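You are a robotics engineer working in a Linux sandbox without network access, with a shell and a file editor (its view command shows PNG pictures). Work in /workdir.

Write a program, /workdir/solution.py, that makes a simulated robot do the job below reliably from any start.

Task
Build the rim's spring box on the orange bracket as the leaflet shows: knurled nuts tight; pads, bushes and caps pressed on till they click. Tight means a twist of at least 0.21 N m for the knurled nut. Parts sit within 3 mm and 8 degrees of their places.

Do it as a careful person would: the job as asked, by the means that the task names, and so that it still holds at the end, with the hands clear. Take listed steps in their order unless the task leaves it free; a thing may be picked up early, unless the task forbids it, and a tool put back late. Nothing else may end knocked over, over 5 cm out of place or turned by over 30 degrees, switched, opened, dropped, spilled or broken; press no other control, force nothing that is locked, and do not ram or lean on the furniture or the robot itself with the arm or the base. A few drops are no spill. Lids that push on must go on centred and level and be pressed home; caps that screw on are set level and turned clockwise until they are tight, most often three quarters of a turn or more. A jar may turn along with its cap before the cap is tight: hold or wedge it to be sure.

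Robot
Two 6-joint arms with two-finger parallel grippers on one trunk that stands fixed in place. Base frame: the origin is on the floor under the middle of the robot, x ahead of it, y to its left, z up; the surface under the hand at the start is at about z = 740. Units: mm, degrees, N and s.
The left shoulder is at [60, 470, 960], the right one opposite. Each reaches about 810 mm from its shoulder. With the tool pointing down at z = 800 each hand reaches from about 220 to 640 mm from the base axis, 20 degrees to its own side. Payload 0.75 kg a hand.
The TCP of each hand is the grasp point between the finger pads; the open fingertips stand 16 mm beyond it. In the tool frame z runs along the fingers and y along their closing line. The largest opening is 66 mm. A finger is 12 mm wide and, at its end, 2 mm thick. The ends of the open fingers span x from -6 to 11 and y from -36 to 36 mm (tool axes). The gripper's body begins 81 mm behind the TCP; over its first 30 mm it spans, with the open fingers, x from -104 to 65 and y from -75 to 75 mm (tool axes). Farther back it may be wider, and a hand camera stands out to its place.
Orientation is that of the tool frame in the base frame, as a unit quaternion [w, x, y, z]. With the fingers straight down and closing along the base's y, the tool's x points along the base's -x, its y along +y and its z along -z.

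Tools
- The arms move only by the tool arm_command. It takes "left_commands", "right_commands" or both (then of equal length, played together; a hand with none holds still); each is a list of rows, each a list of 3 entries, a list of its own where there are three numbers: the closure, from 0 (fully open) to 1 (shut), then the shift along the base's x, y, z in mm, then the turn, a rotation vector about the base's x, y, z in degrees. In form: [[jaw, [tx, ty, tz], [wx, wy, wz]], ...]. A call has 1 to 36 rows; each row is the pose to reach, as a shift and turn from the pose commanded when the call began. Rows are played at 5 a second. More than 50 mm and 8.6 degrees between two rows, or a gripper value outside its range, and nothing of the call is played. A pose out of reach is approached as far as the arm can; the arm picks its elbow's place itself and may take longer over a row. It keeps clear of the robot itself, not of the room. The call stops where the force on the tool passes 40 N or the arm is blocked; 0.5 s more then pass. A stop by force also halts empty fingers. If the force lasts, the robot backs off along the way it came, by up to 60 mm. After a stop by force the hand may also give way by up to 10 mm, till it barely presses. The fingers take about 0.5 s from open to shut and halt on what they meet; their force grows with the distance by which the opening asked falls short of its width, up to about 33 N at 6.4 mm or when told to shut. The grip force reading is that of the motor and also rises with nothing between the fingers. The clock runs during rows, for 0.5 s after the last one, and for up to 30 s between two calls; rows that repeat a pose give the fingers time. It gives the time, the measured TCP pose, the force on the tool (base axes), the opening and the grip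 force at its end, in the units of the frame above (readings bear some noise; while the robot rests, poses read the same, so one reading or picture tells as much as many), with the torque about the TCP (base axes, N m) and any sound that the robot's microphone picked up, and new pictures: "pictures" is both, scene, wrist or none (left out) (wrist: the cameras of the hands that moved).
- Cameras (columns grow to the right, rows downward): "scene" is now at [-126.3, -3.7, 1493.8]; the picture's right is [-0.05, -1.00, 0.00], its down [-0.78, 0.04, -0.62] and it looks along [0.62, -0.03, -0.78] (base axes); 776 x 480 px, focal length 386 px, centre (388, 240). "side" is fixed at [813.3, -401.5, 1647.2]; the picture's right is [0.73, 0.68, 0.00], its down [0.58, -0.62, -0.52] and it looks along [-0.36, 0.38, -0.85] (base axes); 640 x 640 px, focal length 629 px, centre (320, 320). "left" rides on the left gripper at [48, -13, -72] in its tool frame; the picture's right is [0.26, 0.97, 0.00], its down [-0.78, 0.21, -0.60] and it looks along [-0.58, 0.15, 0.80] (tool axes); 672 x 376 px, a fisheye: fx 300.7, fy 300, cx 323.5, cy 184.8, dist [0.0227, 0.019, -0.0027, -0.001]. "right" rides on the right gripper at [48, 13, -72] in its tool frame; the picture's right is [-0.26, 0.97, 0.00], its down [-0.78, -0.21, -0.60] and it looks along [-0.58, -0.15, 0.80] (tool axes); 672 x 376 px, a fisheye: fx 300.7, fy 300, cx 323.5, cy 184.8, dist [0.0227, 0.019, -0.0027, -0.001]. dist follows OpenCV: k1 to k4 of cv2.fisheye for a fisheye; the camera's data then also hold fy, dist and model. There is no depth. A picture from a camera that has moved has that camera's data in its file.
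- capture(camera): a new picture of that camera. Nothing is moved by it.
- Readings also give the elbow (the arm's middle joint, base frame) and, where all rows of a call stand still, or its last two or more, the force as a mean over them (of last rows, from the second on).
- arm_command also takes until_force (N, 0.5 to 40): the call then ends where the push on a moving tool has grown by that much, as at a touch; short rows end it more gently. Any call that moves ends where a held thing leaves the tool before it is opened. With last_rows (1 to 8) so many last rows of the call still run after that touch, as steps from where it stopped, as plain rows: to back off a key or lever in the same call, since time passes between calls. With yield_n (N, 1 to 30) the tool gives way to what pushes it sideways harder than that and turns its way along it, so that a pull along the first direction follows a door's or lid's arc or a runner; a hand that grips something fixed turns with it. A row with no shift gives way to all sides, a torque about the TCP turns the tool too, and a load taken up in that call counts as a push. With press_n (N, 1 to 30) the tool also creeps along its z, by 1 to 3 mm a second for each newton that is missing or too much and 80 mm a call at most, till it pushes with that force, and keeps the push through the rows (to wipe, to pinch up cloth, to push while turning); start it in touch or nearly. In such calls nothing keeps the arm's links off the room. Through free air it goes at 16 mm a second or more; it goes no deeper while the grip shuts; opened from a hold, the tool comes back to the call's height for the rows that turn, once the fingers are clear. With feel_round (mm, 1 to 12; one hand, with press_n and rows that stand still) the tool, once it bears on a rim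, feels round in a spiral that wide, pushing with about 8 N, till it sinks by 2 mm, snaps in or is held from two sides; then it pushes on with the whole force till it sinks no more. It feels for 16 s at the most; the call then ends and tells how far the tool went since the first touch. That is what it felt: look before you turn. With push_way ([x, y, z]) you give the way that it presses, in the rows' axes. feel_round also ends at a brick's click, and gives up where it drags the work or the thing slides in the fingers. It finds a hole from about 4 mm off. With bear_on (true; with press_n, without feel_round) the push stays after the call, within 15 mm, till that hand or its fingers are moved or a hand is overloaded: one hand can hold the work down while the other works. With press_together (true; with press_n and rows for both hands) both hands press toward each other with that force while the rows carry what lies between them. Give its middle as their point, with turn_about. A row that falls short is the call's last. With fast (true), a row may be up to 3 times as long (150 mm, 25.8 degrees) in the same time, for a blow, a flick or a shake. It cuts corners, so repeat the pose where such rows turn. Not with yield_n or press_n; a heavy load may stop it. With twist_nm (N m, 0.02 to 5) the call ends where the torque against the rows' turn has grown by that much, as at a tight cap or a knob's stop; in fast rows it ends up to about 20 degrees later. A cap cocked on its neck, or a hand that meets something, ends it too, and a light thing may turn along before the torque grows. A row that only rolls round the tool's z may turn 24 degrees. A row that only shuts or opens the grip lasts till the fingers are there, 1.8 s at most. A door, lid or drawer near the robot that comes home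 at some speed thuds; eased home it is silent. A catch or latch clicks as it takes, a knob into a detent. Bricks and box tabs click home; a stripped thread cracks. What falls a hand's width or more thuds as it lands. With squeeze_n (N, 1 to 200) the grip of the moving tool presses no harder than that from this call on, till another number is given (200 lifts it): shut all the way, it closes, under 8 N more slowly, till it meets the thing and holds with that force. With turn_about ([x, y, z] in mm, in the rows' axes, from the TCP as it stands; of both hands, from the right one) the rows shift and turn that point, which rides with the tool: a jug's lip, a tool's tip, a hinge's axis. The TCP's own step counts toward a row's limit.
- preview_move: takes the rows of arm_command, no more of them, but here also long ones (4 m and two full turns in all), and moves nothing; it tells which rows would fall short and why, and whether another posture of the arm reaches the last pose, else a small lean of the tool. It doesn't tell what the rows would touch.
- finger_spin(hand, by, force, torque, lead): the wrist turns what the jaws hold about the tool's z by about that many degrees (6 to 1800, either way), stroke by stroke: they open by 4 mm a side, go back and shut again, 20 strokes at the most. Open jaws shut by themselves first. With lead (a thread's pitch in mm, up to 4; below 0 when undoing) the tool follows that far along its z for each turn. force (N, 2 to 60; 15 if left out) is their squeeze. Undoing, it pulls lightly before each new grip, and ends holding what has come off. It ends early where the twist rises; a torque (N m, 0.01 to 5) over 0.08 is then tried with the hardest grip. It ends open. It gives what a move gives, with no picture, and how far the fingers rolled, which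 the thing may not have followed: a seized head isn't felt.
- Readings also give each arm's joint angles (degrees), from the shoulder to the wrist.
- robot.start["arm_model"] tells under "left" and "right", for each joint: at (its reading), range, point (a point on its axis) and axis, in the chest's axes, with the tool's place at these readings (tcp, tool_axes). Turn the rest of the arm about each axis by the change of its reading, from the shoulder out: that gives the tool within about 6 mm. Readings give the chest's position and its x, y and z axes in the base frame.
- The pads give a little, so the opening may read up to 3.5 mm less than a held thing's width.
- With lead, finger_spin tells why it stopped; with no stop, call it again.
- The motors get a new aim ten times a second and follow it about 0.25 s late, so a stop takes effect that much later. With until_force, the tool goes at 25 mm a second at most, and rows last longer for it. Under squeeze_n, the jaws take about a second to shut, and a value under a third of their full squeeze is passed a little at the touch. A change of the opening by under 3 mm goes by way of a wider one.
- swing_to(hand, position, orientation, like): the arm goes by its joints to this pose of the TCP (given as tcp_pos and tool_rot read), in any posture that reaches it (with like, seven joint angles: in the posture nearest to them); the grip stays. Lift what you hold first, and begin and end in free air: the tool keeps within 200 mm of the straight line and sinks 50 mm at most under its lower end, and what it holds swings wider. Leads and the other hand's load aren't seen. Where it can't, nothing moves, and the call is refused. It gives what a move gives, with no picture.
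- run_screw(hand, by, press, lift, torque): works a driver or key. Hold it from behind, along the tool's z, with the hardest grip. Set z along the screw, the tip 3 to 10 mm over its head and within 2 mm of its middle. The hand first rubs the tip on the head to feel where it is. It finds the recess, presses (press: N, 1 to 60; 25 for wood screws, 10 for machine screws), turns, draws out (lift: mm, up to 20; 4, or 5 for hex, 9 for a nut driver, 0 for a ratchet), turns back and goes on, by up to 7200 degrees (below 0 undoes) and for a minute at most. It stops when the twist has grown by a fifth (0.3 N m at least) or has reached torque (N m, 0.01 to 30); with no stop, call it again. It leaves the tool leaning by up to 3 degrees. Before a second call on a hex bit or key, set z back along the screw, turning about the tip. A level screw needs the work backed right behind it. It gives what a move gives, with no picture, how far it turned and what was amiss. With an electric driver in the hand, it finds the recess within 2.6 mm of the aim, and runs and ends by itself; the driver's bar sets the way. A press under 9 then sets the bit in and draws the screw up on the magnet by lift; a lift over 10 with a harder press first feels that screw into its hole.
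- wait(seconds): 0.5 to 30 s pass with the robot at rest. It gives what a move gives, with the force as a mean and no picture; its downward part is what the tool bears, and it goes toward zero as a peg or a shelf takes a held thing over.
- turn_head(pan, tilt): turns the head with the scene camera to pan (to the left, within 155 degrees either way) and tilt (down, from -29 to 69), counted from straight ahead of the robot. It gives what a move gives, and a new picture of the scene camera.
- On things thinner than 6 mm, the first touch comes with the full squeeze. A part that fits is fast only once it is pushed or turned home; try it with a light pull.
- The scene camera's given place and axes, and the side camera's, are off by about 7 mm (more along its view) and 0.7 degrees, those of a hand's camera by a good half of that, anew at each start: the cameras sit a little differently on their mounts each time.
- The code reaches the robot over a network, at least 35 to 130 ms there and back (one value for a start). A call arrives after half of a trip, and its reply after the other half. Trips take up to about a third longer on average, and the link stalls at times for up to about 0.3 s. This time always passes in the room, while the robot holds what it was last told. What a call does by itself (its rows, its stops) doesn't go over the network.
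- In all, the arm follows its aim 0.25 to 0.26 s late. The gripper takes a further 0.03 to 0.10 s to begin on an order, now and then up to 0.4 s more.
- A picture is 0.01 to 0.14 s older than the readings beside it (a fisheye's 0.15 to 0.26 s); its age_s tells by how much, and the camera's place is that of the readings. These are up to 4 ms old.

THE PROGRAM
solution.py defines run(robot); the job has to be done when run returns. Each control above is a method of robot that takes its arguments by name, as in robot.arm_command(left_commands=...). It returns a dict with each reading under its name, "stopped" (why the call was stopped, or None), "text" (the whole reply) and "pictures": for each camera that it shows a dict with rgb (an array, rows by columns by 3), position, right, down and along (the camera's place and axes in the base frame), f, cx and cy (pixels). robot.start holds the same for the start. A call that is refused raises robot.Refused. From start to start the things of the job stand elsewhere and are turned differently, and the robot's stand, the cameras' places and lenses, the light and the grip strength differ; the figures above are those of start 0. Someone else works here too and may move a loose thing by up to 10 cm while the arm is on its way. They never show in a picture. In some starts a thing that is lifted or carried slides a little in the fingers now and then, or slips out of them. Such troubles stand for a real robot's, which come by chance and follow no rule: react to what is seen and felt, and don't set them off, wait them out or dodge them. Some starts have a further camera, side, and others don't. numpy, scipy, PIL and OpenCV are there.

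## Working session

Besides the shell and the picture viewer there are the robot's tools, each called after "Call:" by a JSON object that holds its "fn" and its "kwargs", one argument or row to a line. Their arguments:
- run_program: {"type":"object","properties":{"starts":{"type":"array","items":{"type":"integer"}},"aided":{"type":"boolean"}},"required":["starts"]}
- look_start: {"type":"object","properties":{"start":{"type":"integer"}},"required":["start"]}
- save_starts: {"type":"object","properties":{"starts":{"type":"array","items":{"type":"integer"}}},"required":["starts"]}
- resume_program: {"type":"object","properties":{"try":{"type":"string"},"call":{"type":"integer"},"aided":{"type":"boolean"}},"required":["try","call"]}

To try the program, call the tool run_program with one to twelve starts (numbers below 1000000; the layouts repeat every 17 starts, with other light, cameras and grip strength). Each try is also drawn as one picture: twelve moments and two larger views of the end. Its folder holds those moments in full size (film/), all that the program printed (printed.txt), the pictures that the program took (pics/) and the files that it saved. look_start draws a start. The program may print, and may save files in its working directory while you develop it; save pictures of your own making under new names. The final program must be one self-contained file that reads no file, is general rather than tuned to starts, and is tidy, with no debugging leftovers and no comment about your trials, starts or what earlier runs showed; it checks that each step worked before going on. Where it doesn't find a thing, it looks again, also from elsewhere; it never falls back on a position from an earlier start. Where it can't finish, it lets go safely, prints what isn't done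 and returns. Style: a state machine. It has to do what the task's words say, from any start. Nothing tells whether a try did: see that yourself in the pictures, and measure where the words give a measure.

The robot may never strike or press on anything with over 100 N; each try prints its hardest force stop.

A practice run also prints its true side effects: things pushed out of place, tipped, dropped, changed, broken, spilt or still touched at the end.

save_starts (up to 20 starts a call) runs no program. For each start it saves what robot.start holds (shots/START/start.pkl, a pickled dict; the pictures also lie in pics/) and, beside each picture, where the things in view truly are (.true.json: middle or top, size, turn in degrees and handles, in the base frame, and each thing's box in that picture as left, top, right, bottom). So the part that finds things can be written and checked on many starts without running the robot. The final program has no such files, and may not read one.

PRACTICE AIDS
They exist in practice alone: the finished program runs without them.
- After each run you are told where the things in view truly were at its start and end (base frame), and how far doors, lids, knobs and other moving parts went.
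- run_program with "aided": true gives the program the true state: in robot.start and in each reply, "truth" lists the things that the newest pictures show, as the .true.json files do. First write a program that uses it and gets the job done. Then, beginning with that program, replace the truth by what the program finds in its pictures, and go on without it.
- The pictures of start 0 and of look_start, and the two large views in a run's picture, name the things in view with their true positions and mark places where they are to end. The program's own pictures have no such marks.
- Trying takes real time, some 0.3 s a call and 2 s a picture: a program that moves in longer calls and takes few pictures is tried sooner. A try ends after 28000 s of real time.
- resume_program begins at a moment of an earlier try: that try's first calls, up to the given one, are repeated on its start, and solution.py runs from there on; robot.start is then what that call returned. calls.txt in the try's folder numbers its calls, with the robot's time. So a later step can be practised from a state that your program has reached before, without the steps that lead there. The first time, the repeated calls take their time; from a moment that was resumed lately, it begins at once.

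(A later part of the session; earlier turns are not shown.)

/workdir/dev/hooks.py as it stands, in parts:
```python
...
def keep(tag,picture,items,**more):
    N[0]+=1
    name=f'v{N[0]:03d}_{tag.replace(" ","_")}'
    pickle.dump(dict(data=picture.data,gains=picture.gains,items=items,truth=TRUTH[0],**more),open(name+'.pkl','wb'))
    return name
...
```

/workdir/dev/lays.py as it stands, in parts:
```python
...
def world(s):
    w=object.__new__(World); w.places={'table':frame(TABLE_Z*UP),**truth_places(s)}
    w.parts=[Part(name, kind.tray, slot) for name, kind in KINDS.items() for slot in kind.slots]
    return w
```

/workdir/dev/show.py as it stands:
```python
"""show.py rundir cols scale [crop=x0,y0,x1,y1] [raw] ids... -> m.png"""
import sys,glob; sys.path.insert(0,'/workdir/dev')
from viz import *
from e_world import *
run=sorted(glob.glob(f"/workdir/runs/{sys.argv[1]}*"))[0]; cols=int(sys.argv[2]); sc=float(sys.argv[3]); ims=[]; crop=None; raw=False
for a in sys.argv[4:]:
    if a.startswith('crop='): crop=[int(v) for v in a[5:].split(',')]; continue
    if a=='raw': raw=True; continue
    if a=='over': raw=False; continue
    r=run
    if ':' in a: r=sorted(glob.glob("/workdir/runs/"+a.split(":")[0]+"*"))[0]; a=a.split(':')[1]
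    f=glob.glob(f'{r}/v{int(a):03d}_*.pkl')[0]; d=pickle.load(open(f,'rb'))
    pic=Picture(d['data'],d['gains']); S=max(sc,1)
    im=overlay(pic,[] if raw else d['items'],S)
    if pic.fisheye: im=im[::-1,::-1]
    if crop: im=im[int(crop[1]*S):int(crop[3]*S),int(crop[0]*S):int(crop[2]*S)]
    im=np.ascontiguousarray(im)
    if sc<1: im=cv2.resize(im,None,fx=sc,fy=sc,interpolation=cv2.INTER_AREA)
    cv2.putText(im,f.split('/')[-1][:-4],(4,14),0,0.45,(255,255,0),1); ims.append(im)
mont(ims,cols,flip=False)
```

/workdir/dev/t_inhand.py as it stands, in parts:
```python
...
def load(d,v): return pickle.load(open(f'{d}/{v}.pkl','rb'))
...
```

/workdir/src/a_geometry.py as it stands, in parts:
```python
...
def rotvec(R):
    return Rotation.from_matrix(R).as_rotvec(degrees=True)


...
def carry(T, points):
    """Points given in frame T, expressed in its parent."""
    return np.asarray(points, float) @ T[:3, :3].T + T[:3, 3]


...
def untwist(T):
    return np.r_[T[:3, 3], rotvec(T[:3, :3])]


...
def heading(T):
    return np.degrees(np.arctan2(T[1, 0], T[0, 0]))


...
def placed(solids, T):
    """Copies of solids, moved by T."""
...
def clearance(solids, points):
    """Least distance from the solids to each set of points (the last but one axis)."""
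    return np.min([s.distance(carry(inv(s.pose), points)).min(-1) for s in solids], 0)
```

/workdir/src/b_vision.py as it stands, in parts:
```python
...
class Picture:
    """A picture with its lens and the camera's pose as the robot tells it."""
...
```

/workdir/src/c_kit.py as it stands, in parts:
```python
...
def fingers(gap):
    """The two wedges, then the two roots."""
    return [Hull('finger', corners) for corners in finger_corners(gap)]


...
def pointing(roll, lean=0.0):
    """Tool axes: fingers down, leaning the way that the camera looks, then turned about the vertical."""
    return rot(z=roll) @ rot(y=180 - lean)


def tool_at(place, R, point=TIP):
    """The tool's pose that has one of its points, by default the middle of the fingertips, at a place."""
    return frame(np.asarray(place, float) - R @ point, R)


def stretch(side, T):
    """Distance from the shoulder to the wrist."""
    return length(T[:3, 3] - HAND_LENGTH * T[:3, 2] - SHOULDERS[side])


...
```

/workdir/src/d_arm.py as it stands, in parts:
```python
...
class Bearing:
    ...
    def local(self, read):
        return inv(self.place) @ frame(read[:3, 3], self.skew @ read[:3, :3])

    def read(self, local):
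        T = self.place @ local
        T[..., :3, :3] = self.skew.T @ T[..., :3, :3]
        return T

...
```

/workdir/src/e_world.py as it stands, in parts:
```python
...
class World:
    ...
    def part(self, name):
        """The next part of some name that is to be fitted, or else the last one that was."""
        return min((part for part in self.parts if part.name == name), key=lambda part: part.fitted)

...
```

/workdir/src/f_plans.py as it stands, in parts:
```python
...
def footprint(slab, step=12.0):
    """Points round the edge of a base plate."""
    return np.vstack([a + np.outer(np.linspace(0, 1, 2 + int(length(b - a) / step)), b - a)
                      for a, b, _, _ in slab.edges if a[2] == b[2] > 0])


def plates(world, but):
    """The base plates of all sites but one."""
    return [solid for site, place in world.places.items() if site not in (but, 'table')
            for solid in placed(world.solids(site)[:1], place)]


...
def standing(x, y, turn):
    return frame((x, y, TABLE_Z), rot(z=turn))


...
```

```bash
cd /workdir; W=170 ./L 044_start7 '#65[5-9]' '  part' | head -34; grep -h 'NEST\|INSPECT spring' runs/04[34]*/log.txt | sed 's/  */ /g' | cut -c1-140; ls runs/044_start7/ | grep -E 'v(259|26[0-1]|32[1-4])'; python3 dev/show.py 044_start7 2 1 over 259 260 322 323
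```

```text
655 play 15 cmd [30. 45.1 67.7 0.2 65.2 -2.] q [30.2 44.4 67.8 -0. 65. -1.7] sag [0.1 -0.9 0.8 -0.1 -0.4 -0.] 533 [1.3, 1.4, 2.6]
656 sight right tray [1.2 -1.3 -1.1 -0.1 -0.4 -0.1] share 0.78 262 v319_right_tray
656 part [-0.2 -0.2 -0. -0. 0. 0.] share 1.0 cover 1.0 78 v320_part
657 play 7 cmd [29.7 47.1 66.6 -0.4 63.2 -1.8] q [30. 46.2 67.6 -0.1 62.7 -1.7] sag [-0.1 -0.3 -0.6 0.1 0.4 -0.2] 534 [-3.6, -0.9, 2.0]
658 sight right tray [-0.2 0.1 0.1 -0. -0. 0.] share 0.82 264 v321_right_tray
658 part [-0. -0.1 -0. -0. 0. 0.] share 1.0 cover 1.0 78 v322_part
659 play 8 cmd [29.6 49.6 68.3 -0.6 60.6 -1.7] q [29.9 49. 68.8 -0.4 60.4 -1.5] sag [-0.2 -0. -0.5 -0.1 0.7 -0.2] 531 [-6.6, -2.6, 1.3]
659 settle [-4.1 -3.6 -5.6] 5.5 -5.6 tilt 1.1
660 play 10 cmd [29.9 49.4 67.9 -0.1 60.4 -1.9] q [29.9 48.2 68.9 -0. 59.5 -1.6] sag [-0.2 -0.3 -0.8 0. 0.5 -0.2] 531 [0.7, -0.7, 2.1]
660 settle [0. 0.3 2.2] 0.3 2.2 tilt 0.6
661 play 8 cmd [29.9 49.8 67.5 -0.7 60.8 -1.9] q [30. 48.9 67.6 -0.5 60.7 -1.7] sag [-0.2 0.1 -1.3 -0.2 1. -0.2] 534 [1.5, 0.4, 2.4]
661 settle [1.5 0. 1.4] 1.5 1.4 tilt 0.4
662 play 3 cmd [29.8 48.9 66.8 -0.1 61.8 -1.6] q [30. 48.9 67.5 -0.5 61.5 -1.5] sag [-0.2 -0. -0.8 0. 0.6 -0.1] 534 [-2.9, -1.3, -0.6]
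662 settle [-1.3 -0.9 1.3] 1.5 1.3 tilt 0.9
663 play 3 cmd [29.9 48.9 66.7 -0.1 61.7 -1.5] q [30. 48.9 67.3 0.1 61. -1.7] sag [-0.2 -0. -0.8 0.1 0.3 -0.1] 535 [0.0, 0.7, -0.9]
663 settle [1.2 2.1 3.] 2.4 3.0 tilt 0.4
664 play 8 cmd [29.9 49.7 67.9 -0.7 60.3 -1.5] q [30.1 48.7 68.7 -0.7 59.7 -1.3] sag [-0.2 -0. -0.8 -0.2 0.4 -0.] 531 [-0.2, -0.4, 1.9]
664 settle [-0.5 -0.9 -1.9] 1.0 -1.9 tilt 0.4
665 play 9 cmd [29.7 49.6 67.7 0. 60.5 -1.9] q [30. 48.8 68.4 0.2 60.2 -1.7] sag [-0.2 -0. -1.1 0.1 0.7 -0.2] 532 [-2.4, -2.0, 1.9]
665 settle [-2.1 1.2 -1.1] 2.4 -1.1 tilt 0.5
666 play 3 cmd [29.8 48.7 67.2 -0.5 60.7 -1.5] q [30. 48.8 68.1 -0.5 60.1 -1.5] sag [-0.3 -0.1 -1.2 -0.2 0.6 -0.1] 533 [-4.6, -3.4, -0.3]
666 settle [0.9 0.5 0.4] 1.0 0.4 tilt 0.2
667 play 5 cmd [29.8 48.7 67.2 -0.5 60.7 -1.5] q [30. 48.8 68. -0.5 60.2 -1.2] sag [-0.3 -0.1 -1.2 -0.2 0.5 -0.1] 533 [0.0, 0.2, 0.4]
667 gap 0.0 19.3
667 TROUBLE the washer was missed
667 ==== RECOVER washer
667 CKPT trouble667 call 667
668 play 3 cmd [22.3 -7.9 108.4 -0.4 78.1 21.9] q [22.1 -8.5 108.8 0.3 78.3 21.6] sag [0.3 0.6 -0.4 -0.7 -0.2 0.3] 399 [-2.6, 1.8, -0.3]
670 play 3 cmd [29.7 48.7 66.8 -0.7 60.7 -1.3] q [30. 48.7 67.7 -0.5 60.1 -1.3] sag [-0.3 -0.1 -1.2 -0.2 0.5 -0.1] 534 [1.1, 1.1, -1.5]
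671 play 3 cmd [29.7 48.7 66.8 -0.7 60.7 -1.3] q [30. 48.7 67.6 -0.5 60.2 -1.3] sag [-0.3 -0.1 -1.2 -0.2 0.5 -0.1] 534 [-1.8, -1.3, -0.1]
672 play 8 cmd [29.7 44. 64.8 -0.5 65.8 -1.6] q [30. 45.3 65.4 -0.4 65.4 -1.4] sag [-0.3 -0.1 -1.2 -0.2 0.5 -0.1] 539 [2.0, 1.4, -3.5]
672 ==== SEARCH washer
673 play 18 cmd [19.1 -0. 100.4 0. 79.1 19.4] q [19.9 0.9 98.9 -0.5 79.5 20.2] sag [-0.3 -0.4 -0.1 -0.2 0.1 -0.1] 437 [5.8, 1.7, 0.7]
675 survey bracket [316.9 -10.9] -0.2 0.75 0.8
[ 823.8 #451] NEST dip [2.9 2.8 4.9] [-4.3, -7.6, 6.6]
[ 841.3 #453] NEST felt [2.7 3.2 4.6] [6.2, 5.4, 7.1]
[ 846.5 #457] NEST dip [-0.1 3. 5.4] [0.7, -4.5, 5.6]
[ 858.9 #459] NEST felt [ 2.7 2.2 -1.6] [1.5, 4.2, 4.1]
[ 864.5 #463] INSPECT spring [-0.1 -0.1 -0.8 -0.3 0.7 0. ] 0.73
[ 908.6 #489] NEST dip [-4.5 -0.6 6.6] [-0.9, -3.3, 7.3]
[ 921.9 #491] NEST felt [-1. -0.4 4.2] [2.2, 3.0, 5.3]
[ 927.1 #495] NEST dip [ 1.9 -1. 1.2] [0.7, 1.6, 1.1]
[ 932.9 #499] INSPECT spring [-0.6 -0.5 0.4 -0.1 -1.3 0. ] 0.64
[ 790.5 #432] NEST dip [-3.6 -0.1 6.6] [-0.3, -1.7, 6.7]
[ 805.6 #434] NEST felt [ 1.3 -1.4 -0.2] [-0.4, -1.1, 3.1]
[ 810.9 #438] INSPECT spring [-0.4 -0.3 -0.6 1.5 -1.1 -0. ] 0.69
[ 847.4 #458] NEST dip [-5.2 0.8 6.4] [-2.1, -3.5, 7.1]
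[ 862.3 #460] NEST felt [-3.1 -2.6 -0.4] [-3.4, -3.1, 0.2]
[ 867.9 #464] INSPECT spring [-0.2 -0.6 0.3 0.8 0.3 -0. ] 0.67
[ 812.2 #456] NEST dip [-0.1 -0. -1. ] [0.1, 0.2, 3.0]
[ 817.6 #460] INSPECT spring [-0.5 -0.6 -1.6 0.8 -0.5 -0. ] 0.81 0.97 TRUE [333.0,35.0,791.0] [513.0,-208.0,774.0]
[ 861.2 #486] NEST dip [-4. 0.4 7.3] [0.5, 2.0, 10.1]
[ 875.8 #488] NEST felt [-1.3 1.4 1.9] [-3.1, -4.2, -1.3]
[ 882.1 #492] INSPECT spring [-0.1 0.2 0.8 -0.5 0.5 0. ] 0.76 0.96 TRUE [333.0,36.0,791.0] [334.0,-17.0,791.0]
[ 878.6 #464] NEST dip [-2.8 -1.1 5.5] [-2.8, -4.7, 3.6]
[ 891.2 #466] NEST felt [ 2.8 1.4 -0.9] [0.5, 2.8, 1.6]
[ 897.0 #470] INSPECT spring [ 0. -0.7 -1. 0.9 0. -0. ] 0.72 0.9 TRUE [340.0,32.0,791.0] [543.0,-198.0,774.0]
[ 945.5 #499] NEST dip [-4.6 0.4 6.4] [2.1, 3.0, 8.9]
[ 963.1 #501] NEST felt [-4.9 1. 5.2] [0.9, -2.4, 5.9]
[ 968.3 #505] NEST dip [-1. 3.4 4. ] [4.1, 3.0, 15.3]
[ 986.0 #507] NEST felt [1.9 2.9 2.7] [-5.3, -16.5, 8.9]
[ 991.9 #511] INSPECT spring [-1.3 1.2 1.9 -1.6 -1.6 -0. ] 0.24 0.94 TRUE [339.0,29.0,791.0] [335.0,-23.0,808.0]
[1002.0 #518] INSPECT spring [ 0.3 -0.5 -4.9 0.6 0.4 0. ] 0.35 0.94 TRUE [339.0,30.0,791.0] [337.0,-25.0,796.0]T9
[ 860.5 #496] NEST dip [-1.8 -0.4 4.5] [1.2, 2.0, 5.3]
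[ 872.0 #498] NEST felt [ 4.4 1.6 -2.3] [-1.2, -1.5, 1.6]
[ 877.2 #502] INSPECT spring [ 0.1 -0.4 0.9 0.5 0.3 -0. ] 0.94 0.96 TRUE [355.0,14.0,791.0] [592.0,-199.0,774.0]
[ 934.1 #537] NEST dip [-6.1 0.1 5.8] [-1.0, -1.8, 4.6]
[ 946.9 #539] NEST felt [-3.3 0.8 -1.3] [-2.0, -2.9, 1.6]
[ 951.9 #543] INSPECT spring [-0.5 0.3 -0.2 -0.3 -0.4 -0. ] 0.86 0.95 TRUE [355.0,13.0,791.0] [353.0,-42.0,791.0]
v259_part.pkl
v260_trouble_right.pkl
v261_survey.pkl
v321_right_tray.pkl
v322_part.pkl
v323_trouble_right.pkl
v324_survey.pkl
```

View /workdir/m.png

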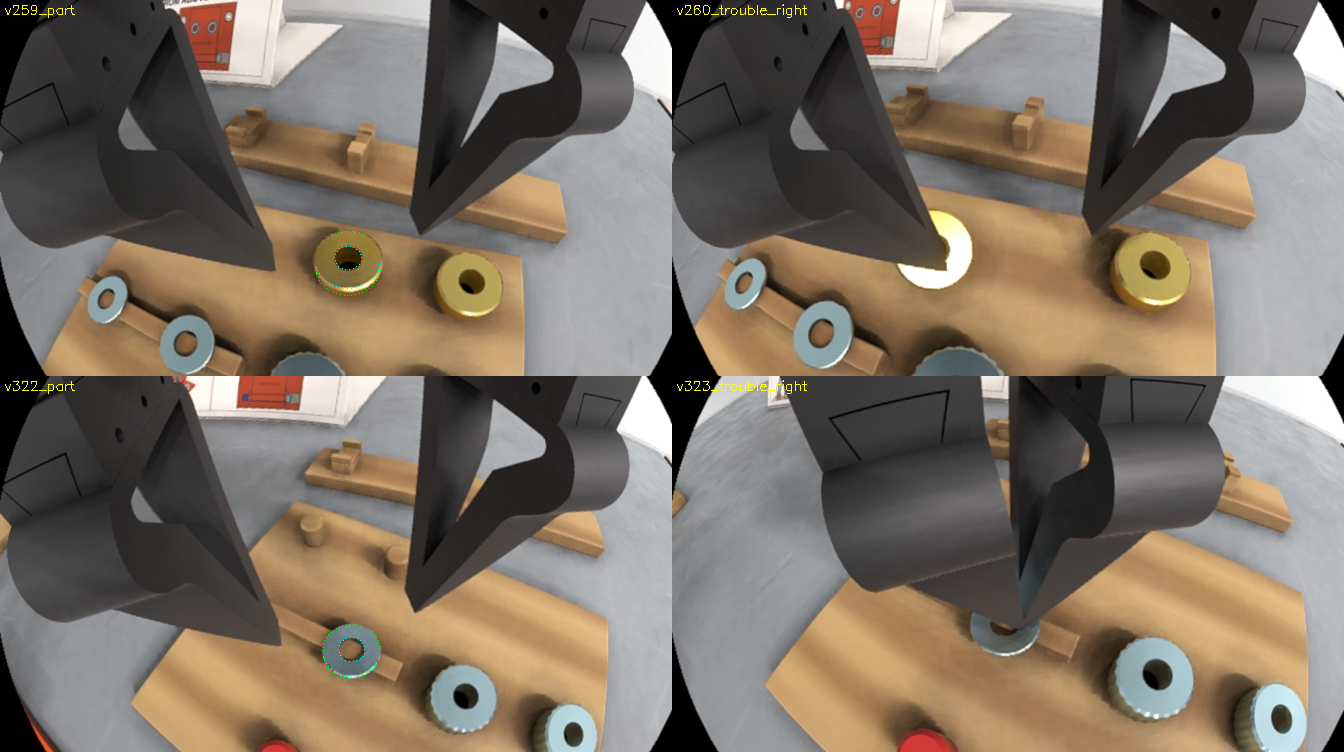

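```bash
cd /workdir; cat > /tmp/t1.py <<'E'
import sys,pickle; sys.path.insert(0,'/workdir/src'); sys.path.insert(0,'/workdir/dev')
import os; os.chdir('/tmp')
from i_machine import *
d='/workdir/runs/044_start7/'
a=pickle.load(open(d+'v321_right_tray.pkl','rb')); b=pickle.load(open(d+'v323_trouble_right.pkl','rb'))
solids,pose,hid=a['items'][0]; mount=a['mount']
print('tips at look',carry(inv(pose)@mount,TIP))
m=pickle.load(open(d+'ck_trouble667.pkl','rb')); h=m.job.hands['right']; h.link.latest['pictures']={}
be=h.bearings['right tray']; print('believed',carry(be.local(h.pose),TIP), m.now.part.pose[:3,3])
p=Picture(b['data'],b['gains']); exp=mount@inv(be.local(h.pose))
f=Fit(p,solids,exp,(6,6,6,1,1,1),placed(fingers(0),mount),reaches=(16,12,8,5,3,3)); print(f.share,f.count,carry(inv(f.pose)@mount,TIP))
print('mount',untwist(inv(h.told_mount)@h.mount))
f2=Fit(p,fingers(0)[:2],mount,(5,5,5,.3,.3,.3),placed(fingers(0)[2:],mount),reaches=(8,6,4,3),step=1); print(f2.share,untwist(inv(mount)@f2.pose))
keep('x',p,[(solids,f.pose,placed(fingers(0),mount)),(fingers(0),mount)])
E
python3 /tmp/t1.py; grep -h mount runs/044_start*/log.txt | cut -c1-90; sed -n 1,40p dev/show.py
```

```text
tips at look [ 0.5 27.3 46.8]
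believed [ 0.6 25.2 21.5] [-0.7 24.7 19.9]
0.6733067729083665 169 [ 0.1 25.  21.8]
mount [-1.2  2.   3.4  0.1  0.1 -0.2]
0.6326530612244898 [ 0.1  1.2 -0.3  0.  -0.  -0. ]
[   8.5 #3] left mount [ 1.7  2.2 -3.4  0.2  0.  -0.2] 0.97 v001_cal
[   8.5 #4] right mount [ 0.7  1.  -1.9 -0.3 -0.1 -0.1] 0.92 v002_cal
[   7.2 #3] left mount [-4.8 -4.9  8.9  0.2 -0.1 -0.3] 0.96 v001_cal
[   7.2 #4] right mount [-0.3 -2.8 -2.2  0.3 -0.2 -0.2] 0.97 v002_cal
[   7.3 #3] left mount [-1.6  0.3  2.6  0.4  0.  -0.2] 0.96 v001_cal
[   7.3 #4] right mount [-4.8  1.6 -4.9  0.1 -0.1 -0.3] 0.97 v002_cal
[   7.7 #3] left mount [ 3.1 -2.2 -5.6  0.1  0.3 -0. ] 0.98 v001_cal
[   7.7 #4] right mount [-2.1 -0.3  0.7  0.1 -0.   0.2] 0.94 v002_cal
[   7.8 #3] left mount [-2.   1.2 -2.2  0.2  0.2 -0.2] 0.99 v001_cal
[   7.8 #4] right mount [ 0.2 -1.1 -1.9  0.2  0.2 -0.1] 0.93 v002_cal
[1388.2 #734] SAID stopped in row 9 (right hand): the torque grew by the amount asked; the
[1443.8 #764] SAID stopped in row 3 (right hand): the torque grew by the amount asked; the
[   8.3 #3] left mount [ 2.6  3.2 -2.3 -0.1  0.   0.1] 0.97 v001_cal
[   8.3 #4] right mount [ 0.5 -3.   6.8  0.   0.1 -0.4] 0.98 v002_cal
[   8.3 #3] left mount [ 0.9 -1.9 -3.   0.2 -0.2 -0.1] 0.98 v001_cal
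[   8.3 #4] right mount [-2.8 -1.7  1.9  0.1  0.1  0.2] 0.97 v002_cal
[   8.5 #3] left mount [-1.3  3.5  3.7  0.2 -0.3 -0.1] 0.94 v001_cal
[   8.5 #4] right mount [ 9.6 -0.4 -7.5 -0.1 -0.1  0.3] 0.95 v002_cal
[   8.3 #3] left mount [ 0.1  2.7  4.5  0.1 -0.  -0.1] 0.99 v001_cal
[   8.3 #4] right mount [ 0.2  2.1  5.1 -0.2  0.1 -0.1] 0.99 v002_cal
[   8.6 #3] left mount [-1.7  1.3  6.1  0.  -0.2 -0.2] 1.0 v001_cal
[   8.6 #4] right mount [-1.2  2.   3.4  0.1  0.1 -0.2] 0.98 v002_cal
[   8.5 #3] left mount [-6.7  0.5  1.8  0.  -0.3  0. ] 1.0 v001_cal
[   8.5 #4] right mount [ 2.4  2.  -1.3 -0.2  0.  -0. ] 0.99 v002_cal
[   7.9 #3] left mount [ 4.3 -1.5  0.4  0.2 -0.2  0.1] 1.0 v001_cal
[   7.9 #4] right mount [ 6.9  1.4 -8.4  0.2 -0.  -0.4] 0.96 v002_cal
"""show.py rundir cols scale [crop=x0,y0,x1,y1] [raw] ids... -> m.png"""
import sys,glob; sys.path.insert(0,'/workdir/dev')
from viz import *
from e_world import *
run=sorted(glob.glob(f"/workdir/runs/{sys.argv[1]}*"))[0]; cols=int(sys.argv[2]); sc=float(sys.argv[3]); ims=[]; crop=None; raw=False
for a in sys.argv[4:]:
    if a.startswith('crop='): crop=[int(v) for v in a[5:].split(',')]; continue
    if a=='raw': raw=True; continue
    if a=='over': raw=False; continue
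    r=run
    if ':' in a: r=sorted(glob.glob("/workdir/runs/"+a.split(":")[0]+"*"))[0]; a=a.split(':')[1]
    f=glob.glob(f'{r}/v{int(a):03d}_*.pkl')[0]; d=pickle.load(open(f,'rb'))
    pic=Picture(d['data'],d['gains']); S=max(sc,1)
    im=overlay(pic,[] if raw else d['items'],S)
    if pic.fisheye: im=im[::-1,::-1]
    if crop: im=im[int(crop[1]*S):int(crop[3]*S),int(crop[0]*S):int(crop[2]*S)]
    im=np.ascontiguousarray(im)
    if sc<1: im=cv2.resize(im,None,fx=sc,fy=sc,interpolation=cv2.INTER_AREA)
    cv2.putText(im,f.split('/')[-1][:-4],(4,14),0,0.45,(255,255,0),1); ims.append(im)
mont(ims,cols,flip=False)
```

```bash
cd /workdir; cat dev/lays.py dev/t_plan.py; grep -h 'survey bracket' runs/044_start*/log.txt | head -0; for s in 0 1 2 3 4 5 6 7 8 9 10 11; do echo "s$s $(grep -h 'survey bracket' runs/044_start$s/log.txt | head -5 | sed 's/.*bracket//; s/ 0\.[0-9]* 0\.[0-9]*$//' | tr -s ' ' | tr '\n' '|')"; done
```

```text
import sys,json,glob; sys.path.insert(0,'/workdir/src')
from f_plans import *
def truth_places(s):
    th={}
    for f in glob.glob(f'/workdir/shots/{s}/pics/*.true.json'):
        for t in json.load(open(f))['things']: th[(t['name'],tuple(t['centre']))]=t
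    by=lambda n:[t for k,t in th.items() if k[0]==n]
    P={}
    b=by('rim bracket')[0]; P['bracket']=standing(*b['centre'][:2],b['yaw']+90)
    b=by('rocker plate')[0]; P['rocker']=standing(*b['centre'][:2],b['yaw']+90)@frame((-5,0,0))
    c=by('spring cup'); P['left tray']=standing(*np.mean([t['centre'][:2] for t in c],0),c[0]['yaw']+90)@frame((-26,0,0))
    c=by('spring keeper'); P['right tray']=standing(*np.mean([t['centre'][:2] for t in c],0),c[0]['yaw']+90)@frame((-53.3,50,0))
    b=by('hinge pin')[0]; P['rack']=standing(*b['centre'][:2],b['yaw'])
    return P
def world(s):
    w=object.__new__(World); w.places={'table':frame(TABLE_Z*UP),**truth_places(s)}
    w.parts=[Part(name, kind.tray, slot) for name, kind in KINDS.items() for slot in kind.slots]
    return w
import sys,time,pickle; sys.path.insert(0,'/workdir/dev')
from lays import *
from h_steps import *
class H:
    def __init__(s,side): s.side=side; s.bearings={}; s.offset=np.zeros(3); s.skew=np.eye(3)
for s in map(int,sys.argv[1:]):
    w=world(s); hands={k:H(k) for k in SHOULDERS}
    out=[]; t=time.process_time()
    for st in leaflet():
        w.places['bracket']=standing(*st.spot)
        for h in hands.values(): h.bearings.clear()
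        p=w.part(st.name); h=hands[st.side]
        if st.name=='pin cap':
            hold,pose,c=choose_hold(w,hands['right'],p,CAP_END_HOLDS); out.append(f'capend {c:.0f}')
            berth=w.seen_from('table','bracket')@frame((135,-10,9),rot(z=30)@TO_LEFT)
            b,c=best_approach(w,hands['right'],'table',p,berth,hold); out.append(f'lay {c:.0f}')
            p.site,p.pose='table',berth
        hold,pose,c=choose_hold(w,h,p,p.kind.holds,st.entry,st.rise)
        out.append(f'{st.name[:6]} {c:.0f}')
        p.site,p.pose,p.fitted='bracket',st.seat,True
    print(s,', '.join(out),round(time.process_time()-t,1))
s0  [600.9 21.5] 8.1| [349.5 33. ] 0.2| [303.2 44.3] 0.6| [298.4 44.4] 0.8| [300. 42.8] 0.4|
s1  [596.2 39.9] -6.8| [285.9 36.6] -0.1| [313.6 34.7] 1.5| [281.2 39.1] 7.3| [281.2 39.1] 7.4|
s2  [535.5 -15.9] 11.0| [297. 50.] -0.2| [296.2 49.5] 0.2| [296.6 48.5] 0.0| [315. -8.] 1.6|
s3  [578.1 13.8] -2.0| [469. 16.] 9.8| [387.7 22.9] 0.3| [295.8 40.8] -0.4| [295.4 41.2] -0.6|
s4  [605.2 17.2] 4.3| [468.4 28.3] 4.9| [300.5 44.8] 2.5| [299.7 46.4] 3.0| [319.9 -7.7] 1.4|
s5  [571.4 13.1] -5.4| [297.4 36.6] -1.8| [293.5 37.5] -1.7| [315.4 -9.3] 0.2| [316. -9.] -0.2|
s6  [541.1 15.7] 0.7| [342.5 37.3] 2.1| [303.8 44.8] 1.6| [304.5 43.4] 1.8| [302.2 46.1] 2.8|
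s7  [580.1 36.2] -7.5| [305.7 32.8] 0.1| [302.7 35.2] 0.5| [301.9 36.6] 0.9| [318.3 -6.5] 1.5|
s8  [533.8 31.4] 9.6| [297.9 36.8] -3.0| [300.2 34.8] -4.0| [318.1 -7.2] 0.6| [323.6 -1.3] -2.6|
s9  [561.8 34.8] -1.5| [296.7 38.4] -3.3| [296.2 39. ] -3.1| [296.4 38.3] -3.1| [316.8 -9. ] 0.2|
s10  [602.6 22.9] 0.6| [324.8 17.7] -9.7| [297.1 38.2] -1.7| [295.7 39. ] -1.9| [316.4 -14.1] 0.3|
s11  [543.3 19.7] -25.0| [303.7 42.5] 1.7| [303. 43.8] 2.3| [318.5 -8.1] 1.5|
```

```bash
cd /workdir; cat > /tmp/t2.py <<'E'
import sys; sys.path.insert(0,'/workdir/dev')
import os; os.chdir('/tmp')
from lays import *
edge=footprint(SITE_SHAPES['bracket'][0],4)*[1,1,.5]
spots=[(297,42,0),(310,45,0),(314,-10,0),(308,-32,0),(300,-32,0),(305,-45,0)]
print(spots)
for s in range(17):
    w=world(s); o=plates(w,'bracket')
    o2=[x for site in ('left tray','right tray','rack') for x in placed(w.solids(site)[:1],w.places[site])]
    print(s,[int(clearance(o2,carry(standing(*p),edge))) for p in spots], {k:(v[:2,3].round().astype(int).tolist(),round(heading(v))) for k,v in w.places.items() if k in('right tray','left tray','rocker')})
E
python3 /tmp/t2.py
```

```text
[(297, 42, 0), (310, 45, 0), (314, -10, 0), (308, -32, 0), (300, -32, 0), (305, -45, 0)]
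0 [53, 44, 65, 67, 75, 68] {'rocker': ([642, 245], -5), 'left tray': ([436, 279], -27), 'right tray': ([510, -262], -9)}
1 [44, 42, 24, 29, 37, 31] {'rocker': ([659, 210], 7), 'left tray': ([454, 270], -16), 'right tray': ([488, -203], -3)}
2 [50, 37, 29, 7, 7, -1] {'rocker': ([662, 254], 32), 'left tray': ([468, 280], 4), 'right tray': ([460, -234], 1)}
3 [68, 55, 25, 6, 9, -2] {'rocker': ([654, 204], -17), 'left tray': ([458, 237], 27), 'right tray': ([401, -236], 20)}
4 [87, 74, 73, 56, 59, 45] {'rocker': ([654, 228], 14), 'left tray': ([464, 292], 21), 'right tray': ([506, -244], 26)}
5 [46, 39, 88, 86, 93, 84] {'rocker': ([648, 211], -5), 'left tray': ([473, 262], -16), 'right tray': ([513, -253], -20)}
6 [78, 73, 66, 70, 78, 72] {'rocker': ([661, 244], 12), 'left tray': ([471, 303], -9), 'right tray': ([521, -251], -6)}
7 [56, 53, 59, 65, 72, 67] {'rocker': ([645, 253], -3), 'left tray': ([482, 289], -3), 'right tray': ([542, -229], 5)}
8 [60, 53, 55, 61, 69, 64] {'rocker': ([661, 205], 7), 'left tray': ([484, 273], -17), 'right tray': ([524, -224], 0)}
9 [35, 32, 53, 58, 66, 60] {'rocker': ([663, 249], -9), 'left tray': ([459, 272], -1), 'right tray': ([516, -229], -3)}
10 [18, 6, -1, -2, -2, -2] {'rocker': ([646, 239], -9), 'left tray': ([455, 223], -5), 'right tray': ([442, -198], 10)}
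11 [26, 24, 71, 78, 82, 69] {'rocker': ([664, 243], -11), 'left tray': ([422, 276], 10), 'right tray': ([490, -274], 33)}
12 [51, 38, 22, 0, 4, 0] {'rocker': ([644, 205], -8), 'left tray': ([483, 248], -2), 'right tray': ([469, -222], 5)}
13 [90, 92, 69, 74, 82, 76] {'rocker': ([674, 230], 2), 'left tray': ([506, 307], 21), 'right tray': ([528, -254], -4)}
14 [50, 46, 45, 23, 23, 10] {'rocker': ([658, 245], -17), 'left tray': ([474, 286], -1), 'right tray': ([452, -251], 0)}
15 [47, 38, 12, -2, -2, -2] {'rocker': ([665, 259], 9), 'left tray': ([437, 272], -27), 'right tray': ([442, -218], 0)}
16 [78, 64, 36, 16, 20, 13] {'rocker': ([660, 237], -33), 'left tray': ([478, 248], 16), 'right tray': ([453, -259], -10)}
```

```bash
cd /workdir; cat > /tmp/t3.py <<'E'
import sys,pickle,glob,re; sys.path.insert(0,'/workdir/src'); sys.path.insert(0,'/workdir/dev')
import os; os.chdir('/tmp')
from i_machine import *
for run in ('043','044'):
  for s in range(12):
    d=f'/workdir/runs/{run}_start{s}/'
    fs=[f for f in glob.glob(d+'ck_*.pkl')]
    best=None
    for f in sorted(fs,key=os.path.getmtime):
        try: m=pickle.load(open(f,'rb'))
        except Exception as e: continue
        h=m.job.hands['right']; b=h.bearings.get('bracket')
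        if b and b.known and len(m.steps)<=13 and abs(rotvec(b.skew)).max()>0: 
            best=(f,m)
    if not best: continue
    f,m=best; h=m.job.hands['right']; b=h.bearings['bracket']
    T=b.read(tool_at((22,28,88),pointing(61),TIP_ON_AXIS)); head=m.world.places['bracket']@inv(b.first)@b.place
    nom=head@tool_at((22,28,88),pointing(61),TIP_ON_AXIS)
    print(run,s,os.path.basename(f),'head',head[:2,3],'hand',b.place[:3,3],'skew',rotvec(b.skew),'stretch',round(stretch('right',T)),'nominal',round(stretch('right',nom)))
E
python3 /tmp/t3.py
```

```text
Traceback (most recent call last):
  File "/tmp/t3.py", line 13, in <module>
    if b and b.known and len(m.steps)<=13 and abs(rotvec(b.skew)).max()>0:
             ^^^^^^^
  File "/workdir/src/d_arm.py", line 354, in known
    return self.first is not None
           ^^^^^^^^^^
AttributeError: 'Bearing' object has no attribute 'first'
```

```bash
cd /workdir; sed -i "s/for run in ('043','044')/for run in ('044',)/" /tmp/t3.py; python3 /tmp/t3.py
```

```text
044 0 ck_trouble434.pkl head [323.3  -3.7] hand [311.8  -9.7 741.2] skew [ 0.1 -0.1  1. ] stretch 566 nominal 577
044 2 ck_15.pkl head [310.1  -2.8] hand [310.9   1.7 739.9] skew [ 1.7  0.  -0.1] stretch 580 nominal 571
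044 3 ck_trouble724.pkl head [324.1   2.8] hand [318.2  -4.2 742.5] skew [-0.2 -1.3  1.8] stretch 576 nominal 583
044 4 ck_trouble684.pkl head [311.   -4.6] hand [314.6   5.  740.5] skew [0.1 1.3 2.4] stretch 578 nominal 570
044 5 ck_trouble469.pkl head [306.2   2.8] hand [307.8  -7.8 738. ] skew [ 1.4 -2.1  0.5] stretch 573 nominal 574
044 6 ck_trouble439.pkl head [320.7  -2.2] hand [308.8  -0.8 742.4] skew [-0.5  2.  -2.6] stretch 568 nominal 577
044 7 ck_14.pkl head [315.8 -10.4] hand [325.8  -6.6 740. ] skew [-1.9  2.1  3.7] stretch 566 nominal 567
044 8 ck_trouble797.pkl head [322.7  -0.9] hand [315.1  -5.3 738.9] skew [ 0.6  4.  -5.8] stretch 566 nominal 579
044 9 ck_trouble730.pkl head [303.   -0.5] hand [294.7  -3.4 737. ] skew [ 1.6  1.6 -1.3] stretch 565 nominal 570
044 10 ck_trouble433.pkl head [315.7  -8. ] hand [324.5  -2.7 741.3] skew [-0.5 -0.1  0.3] stretch 577 nominal 569
044 11 ck_trouble397.pkl head [322.2   2.5] hand [322.7  -3.3 741.8] skew [-0.3 -1.7 -0.1] stretch 579 nominal 582
```

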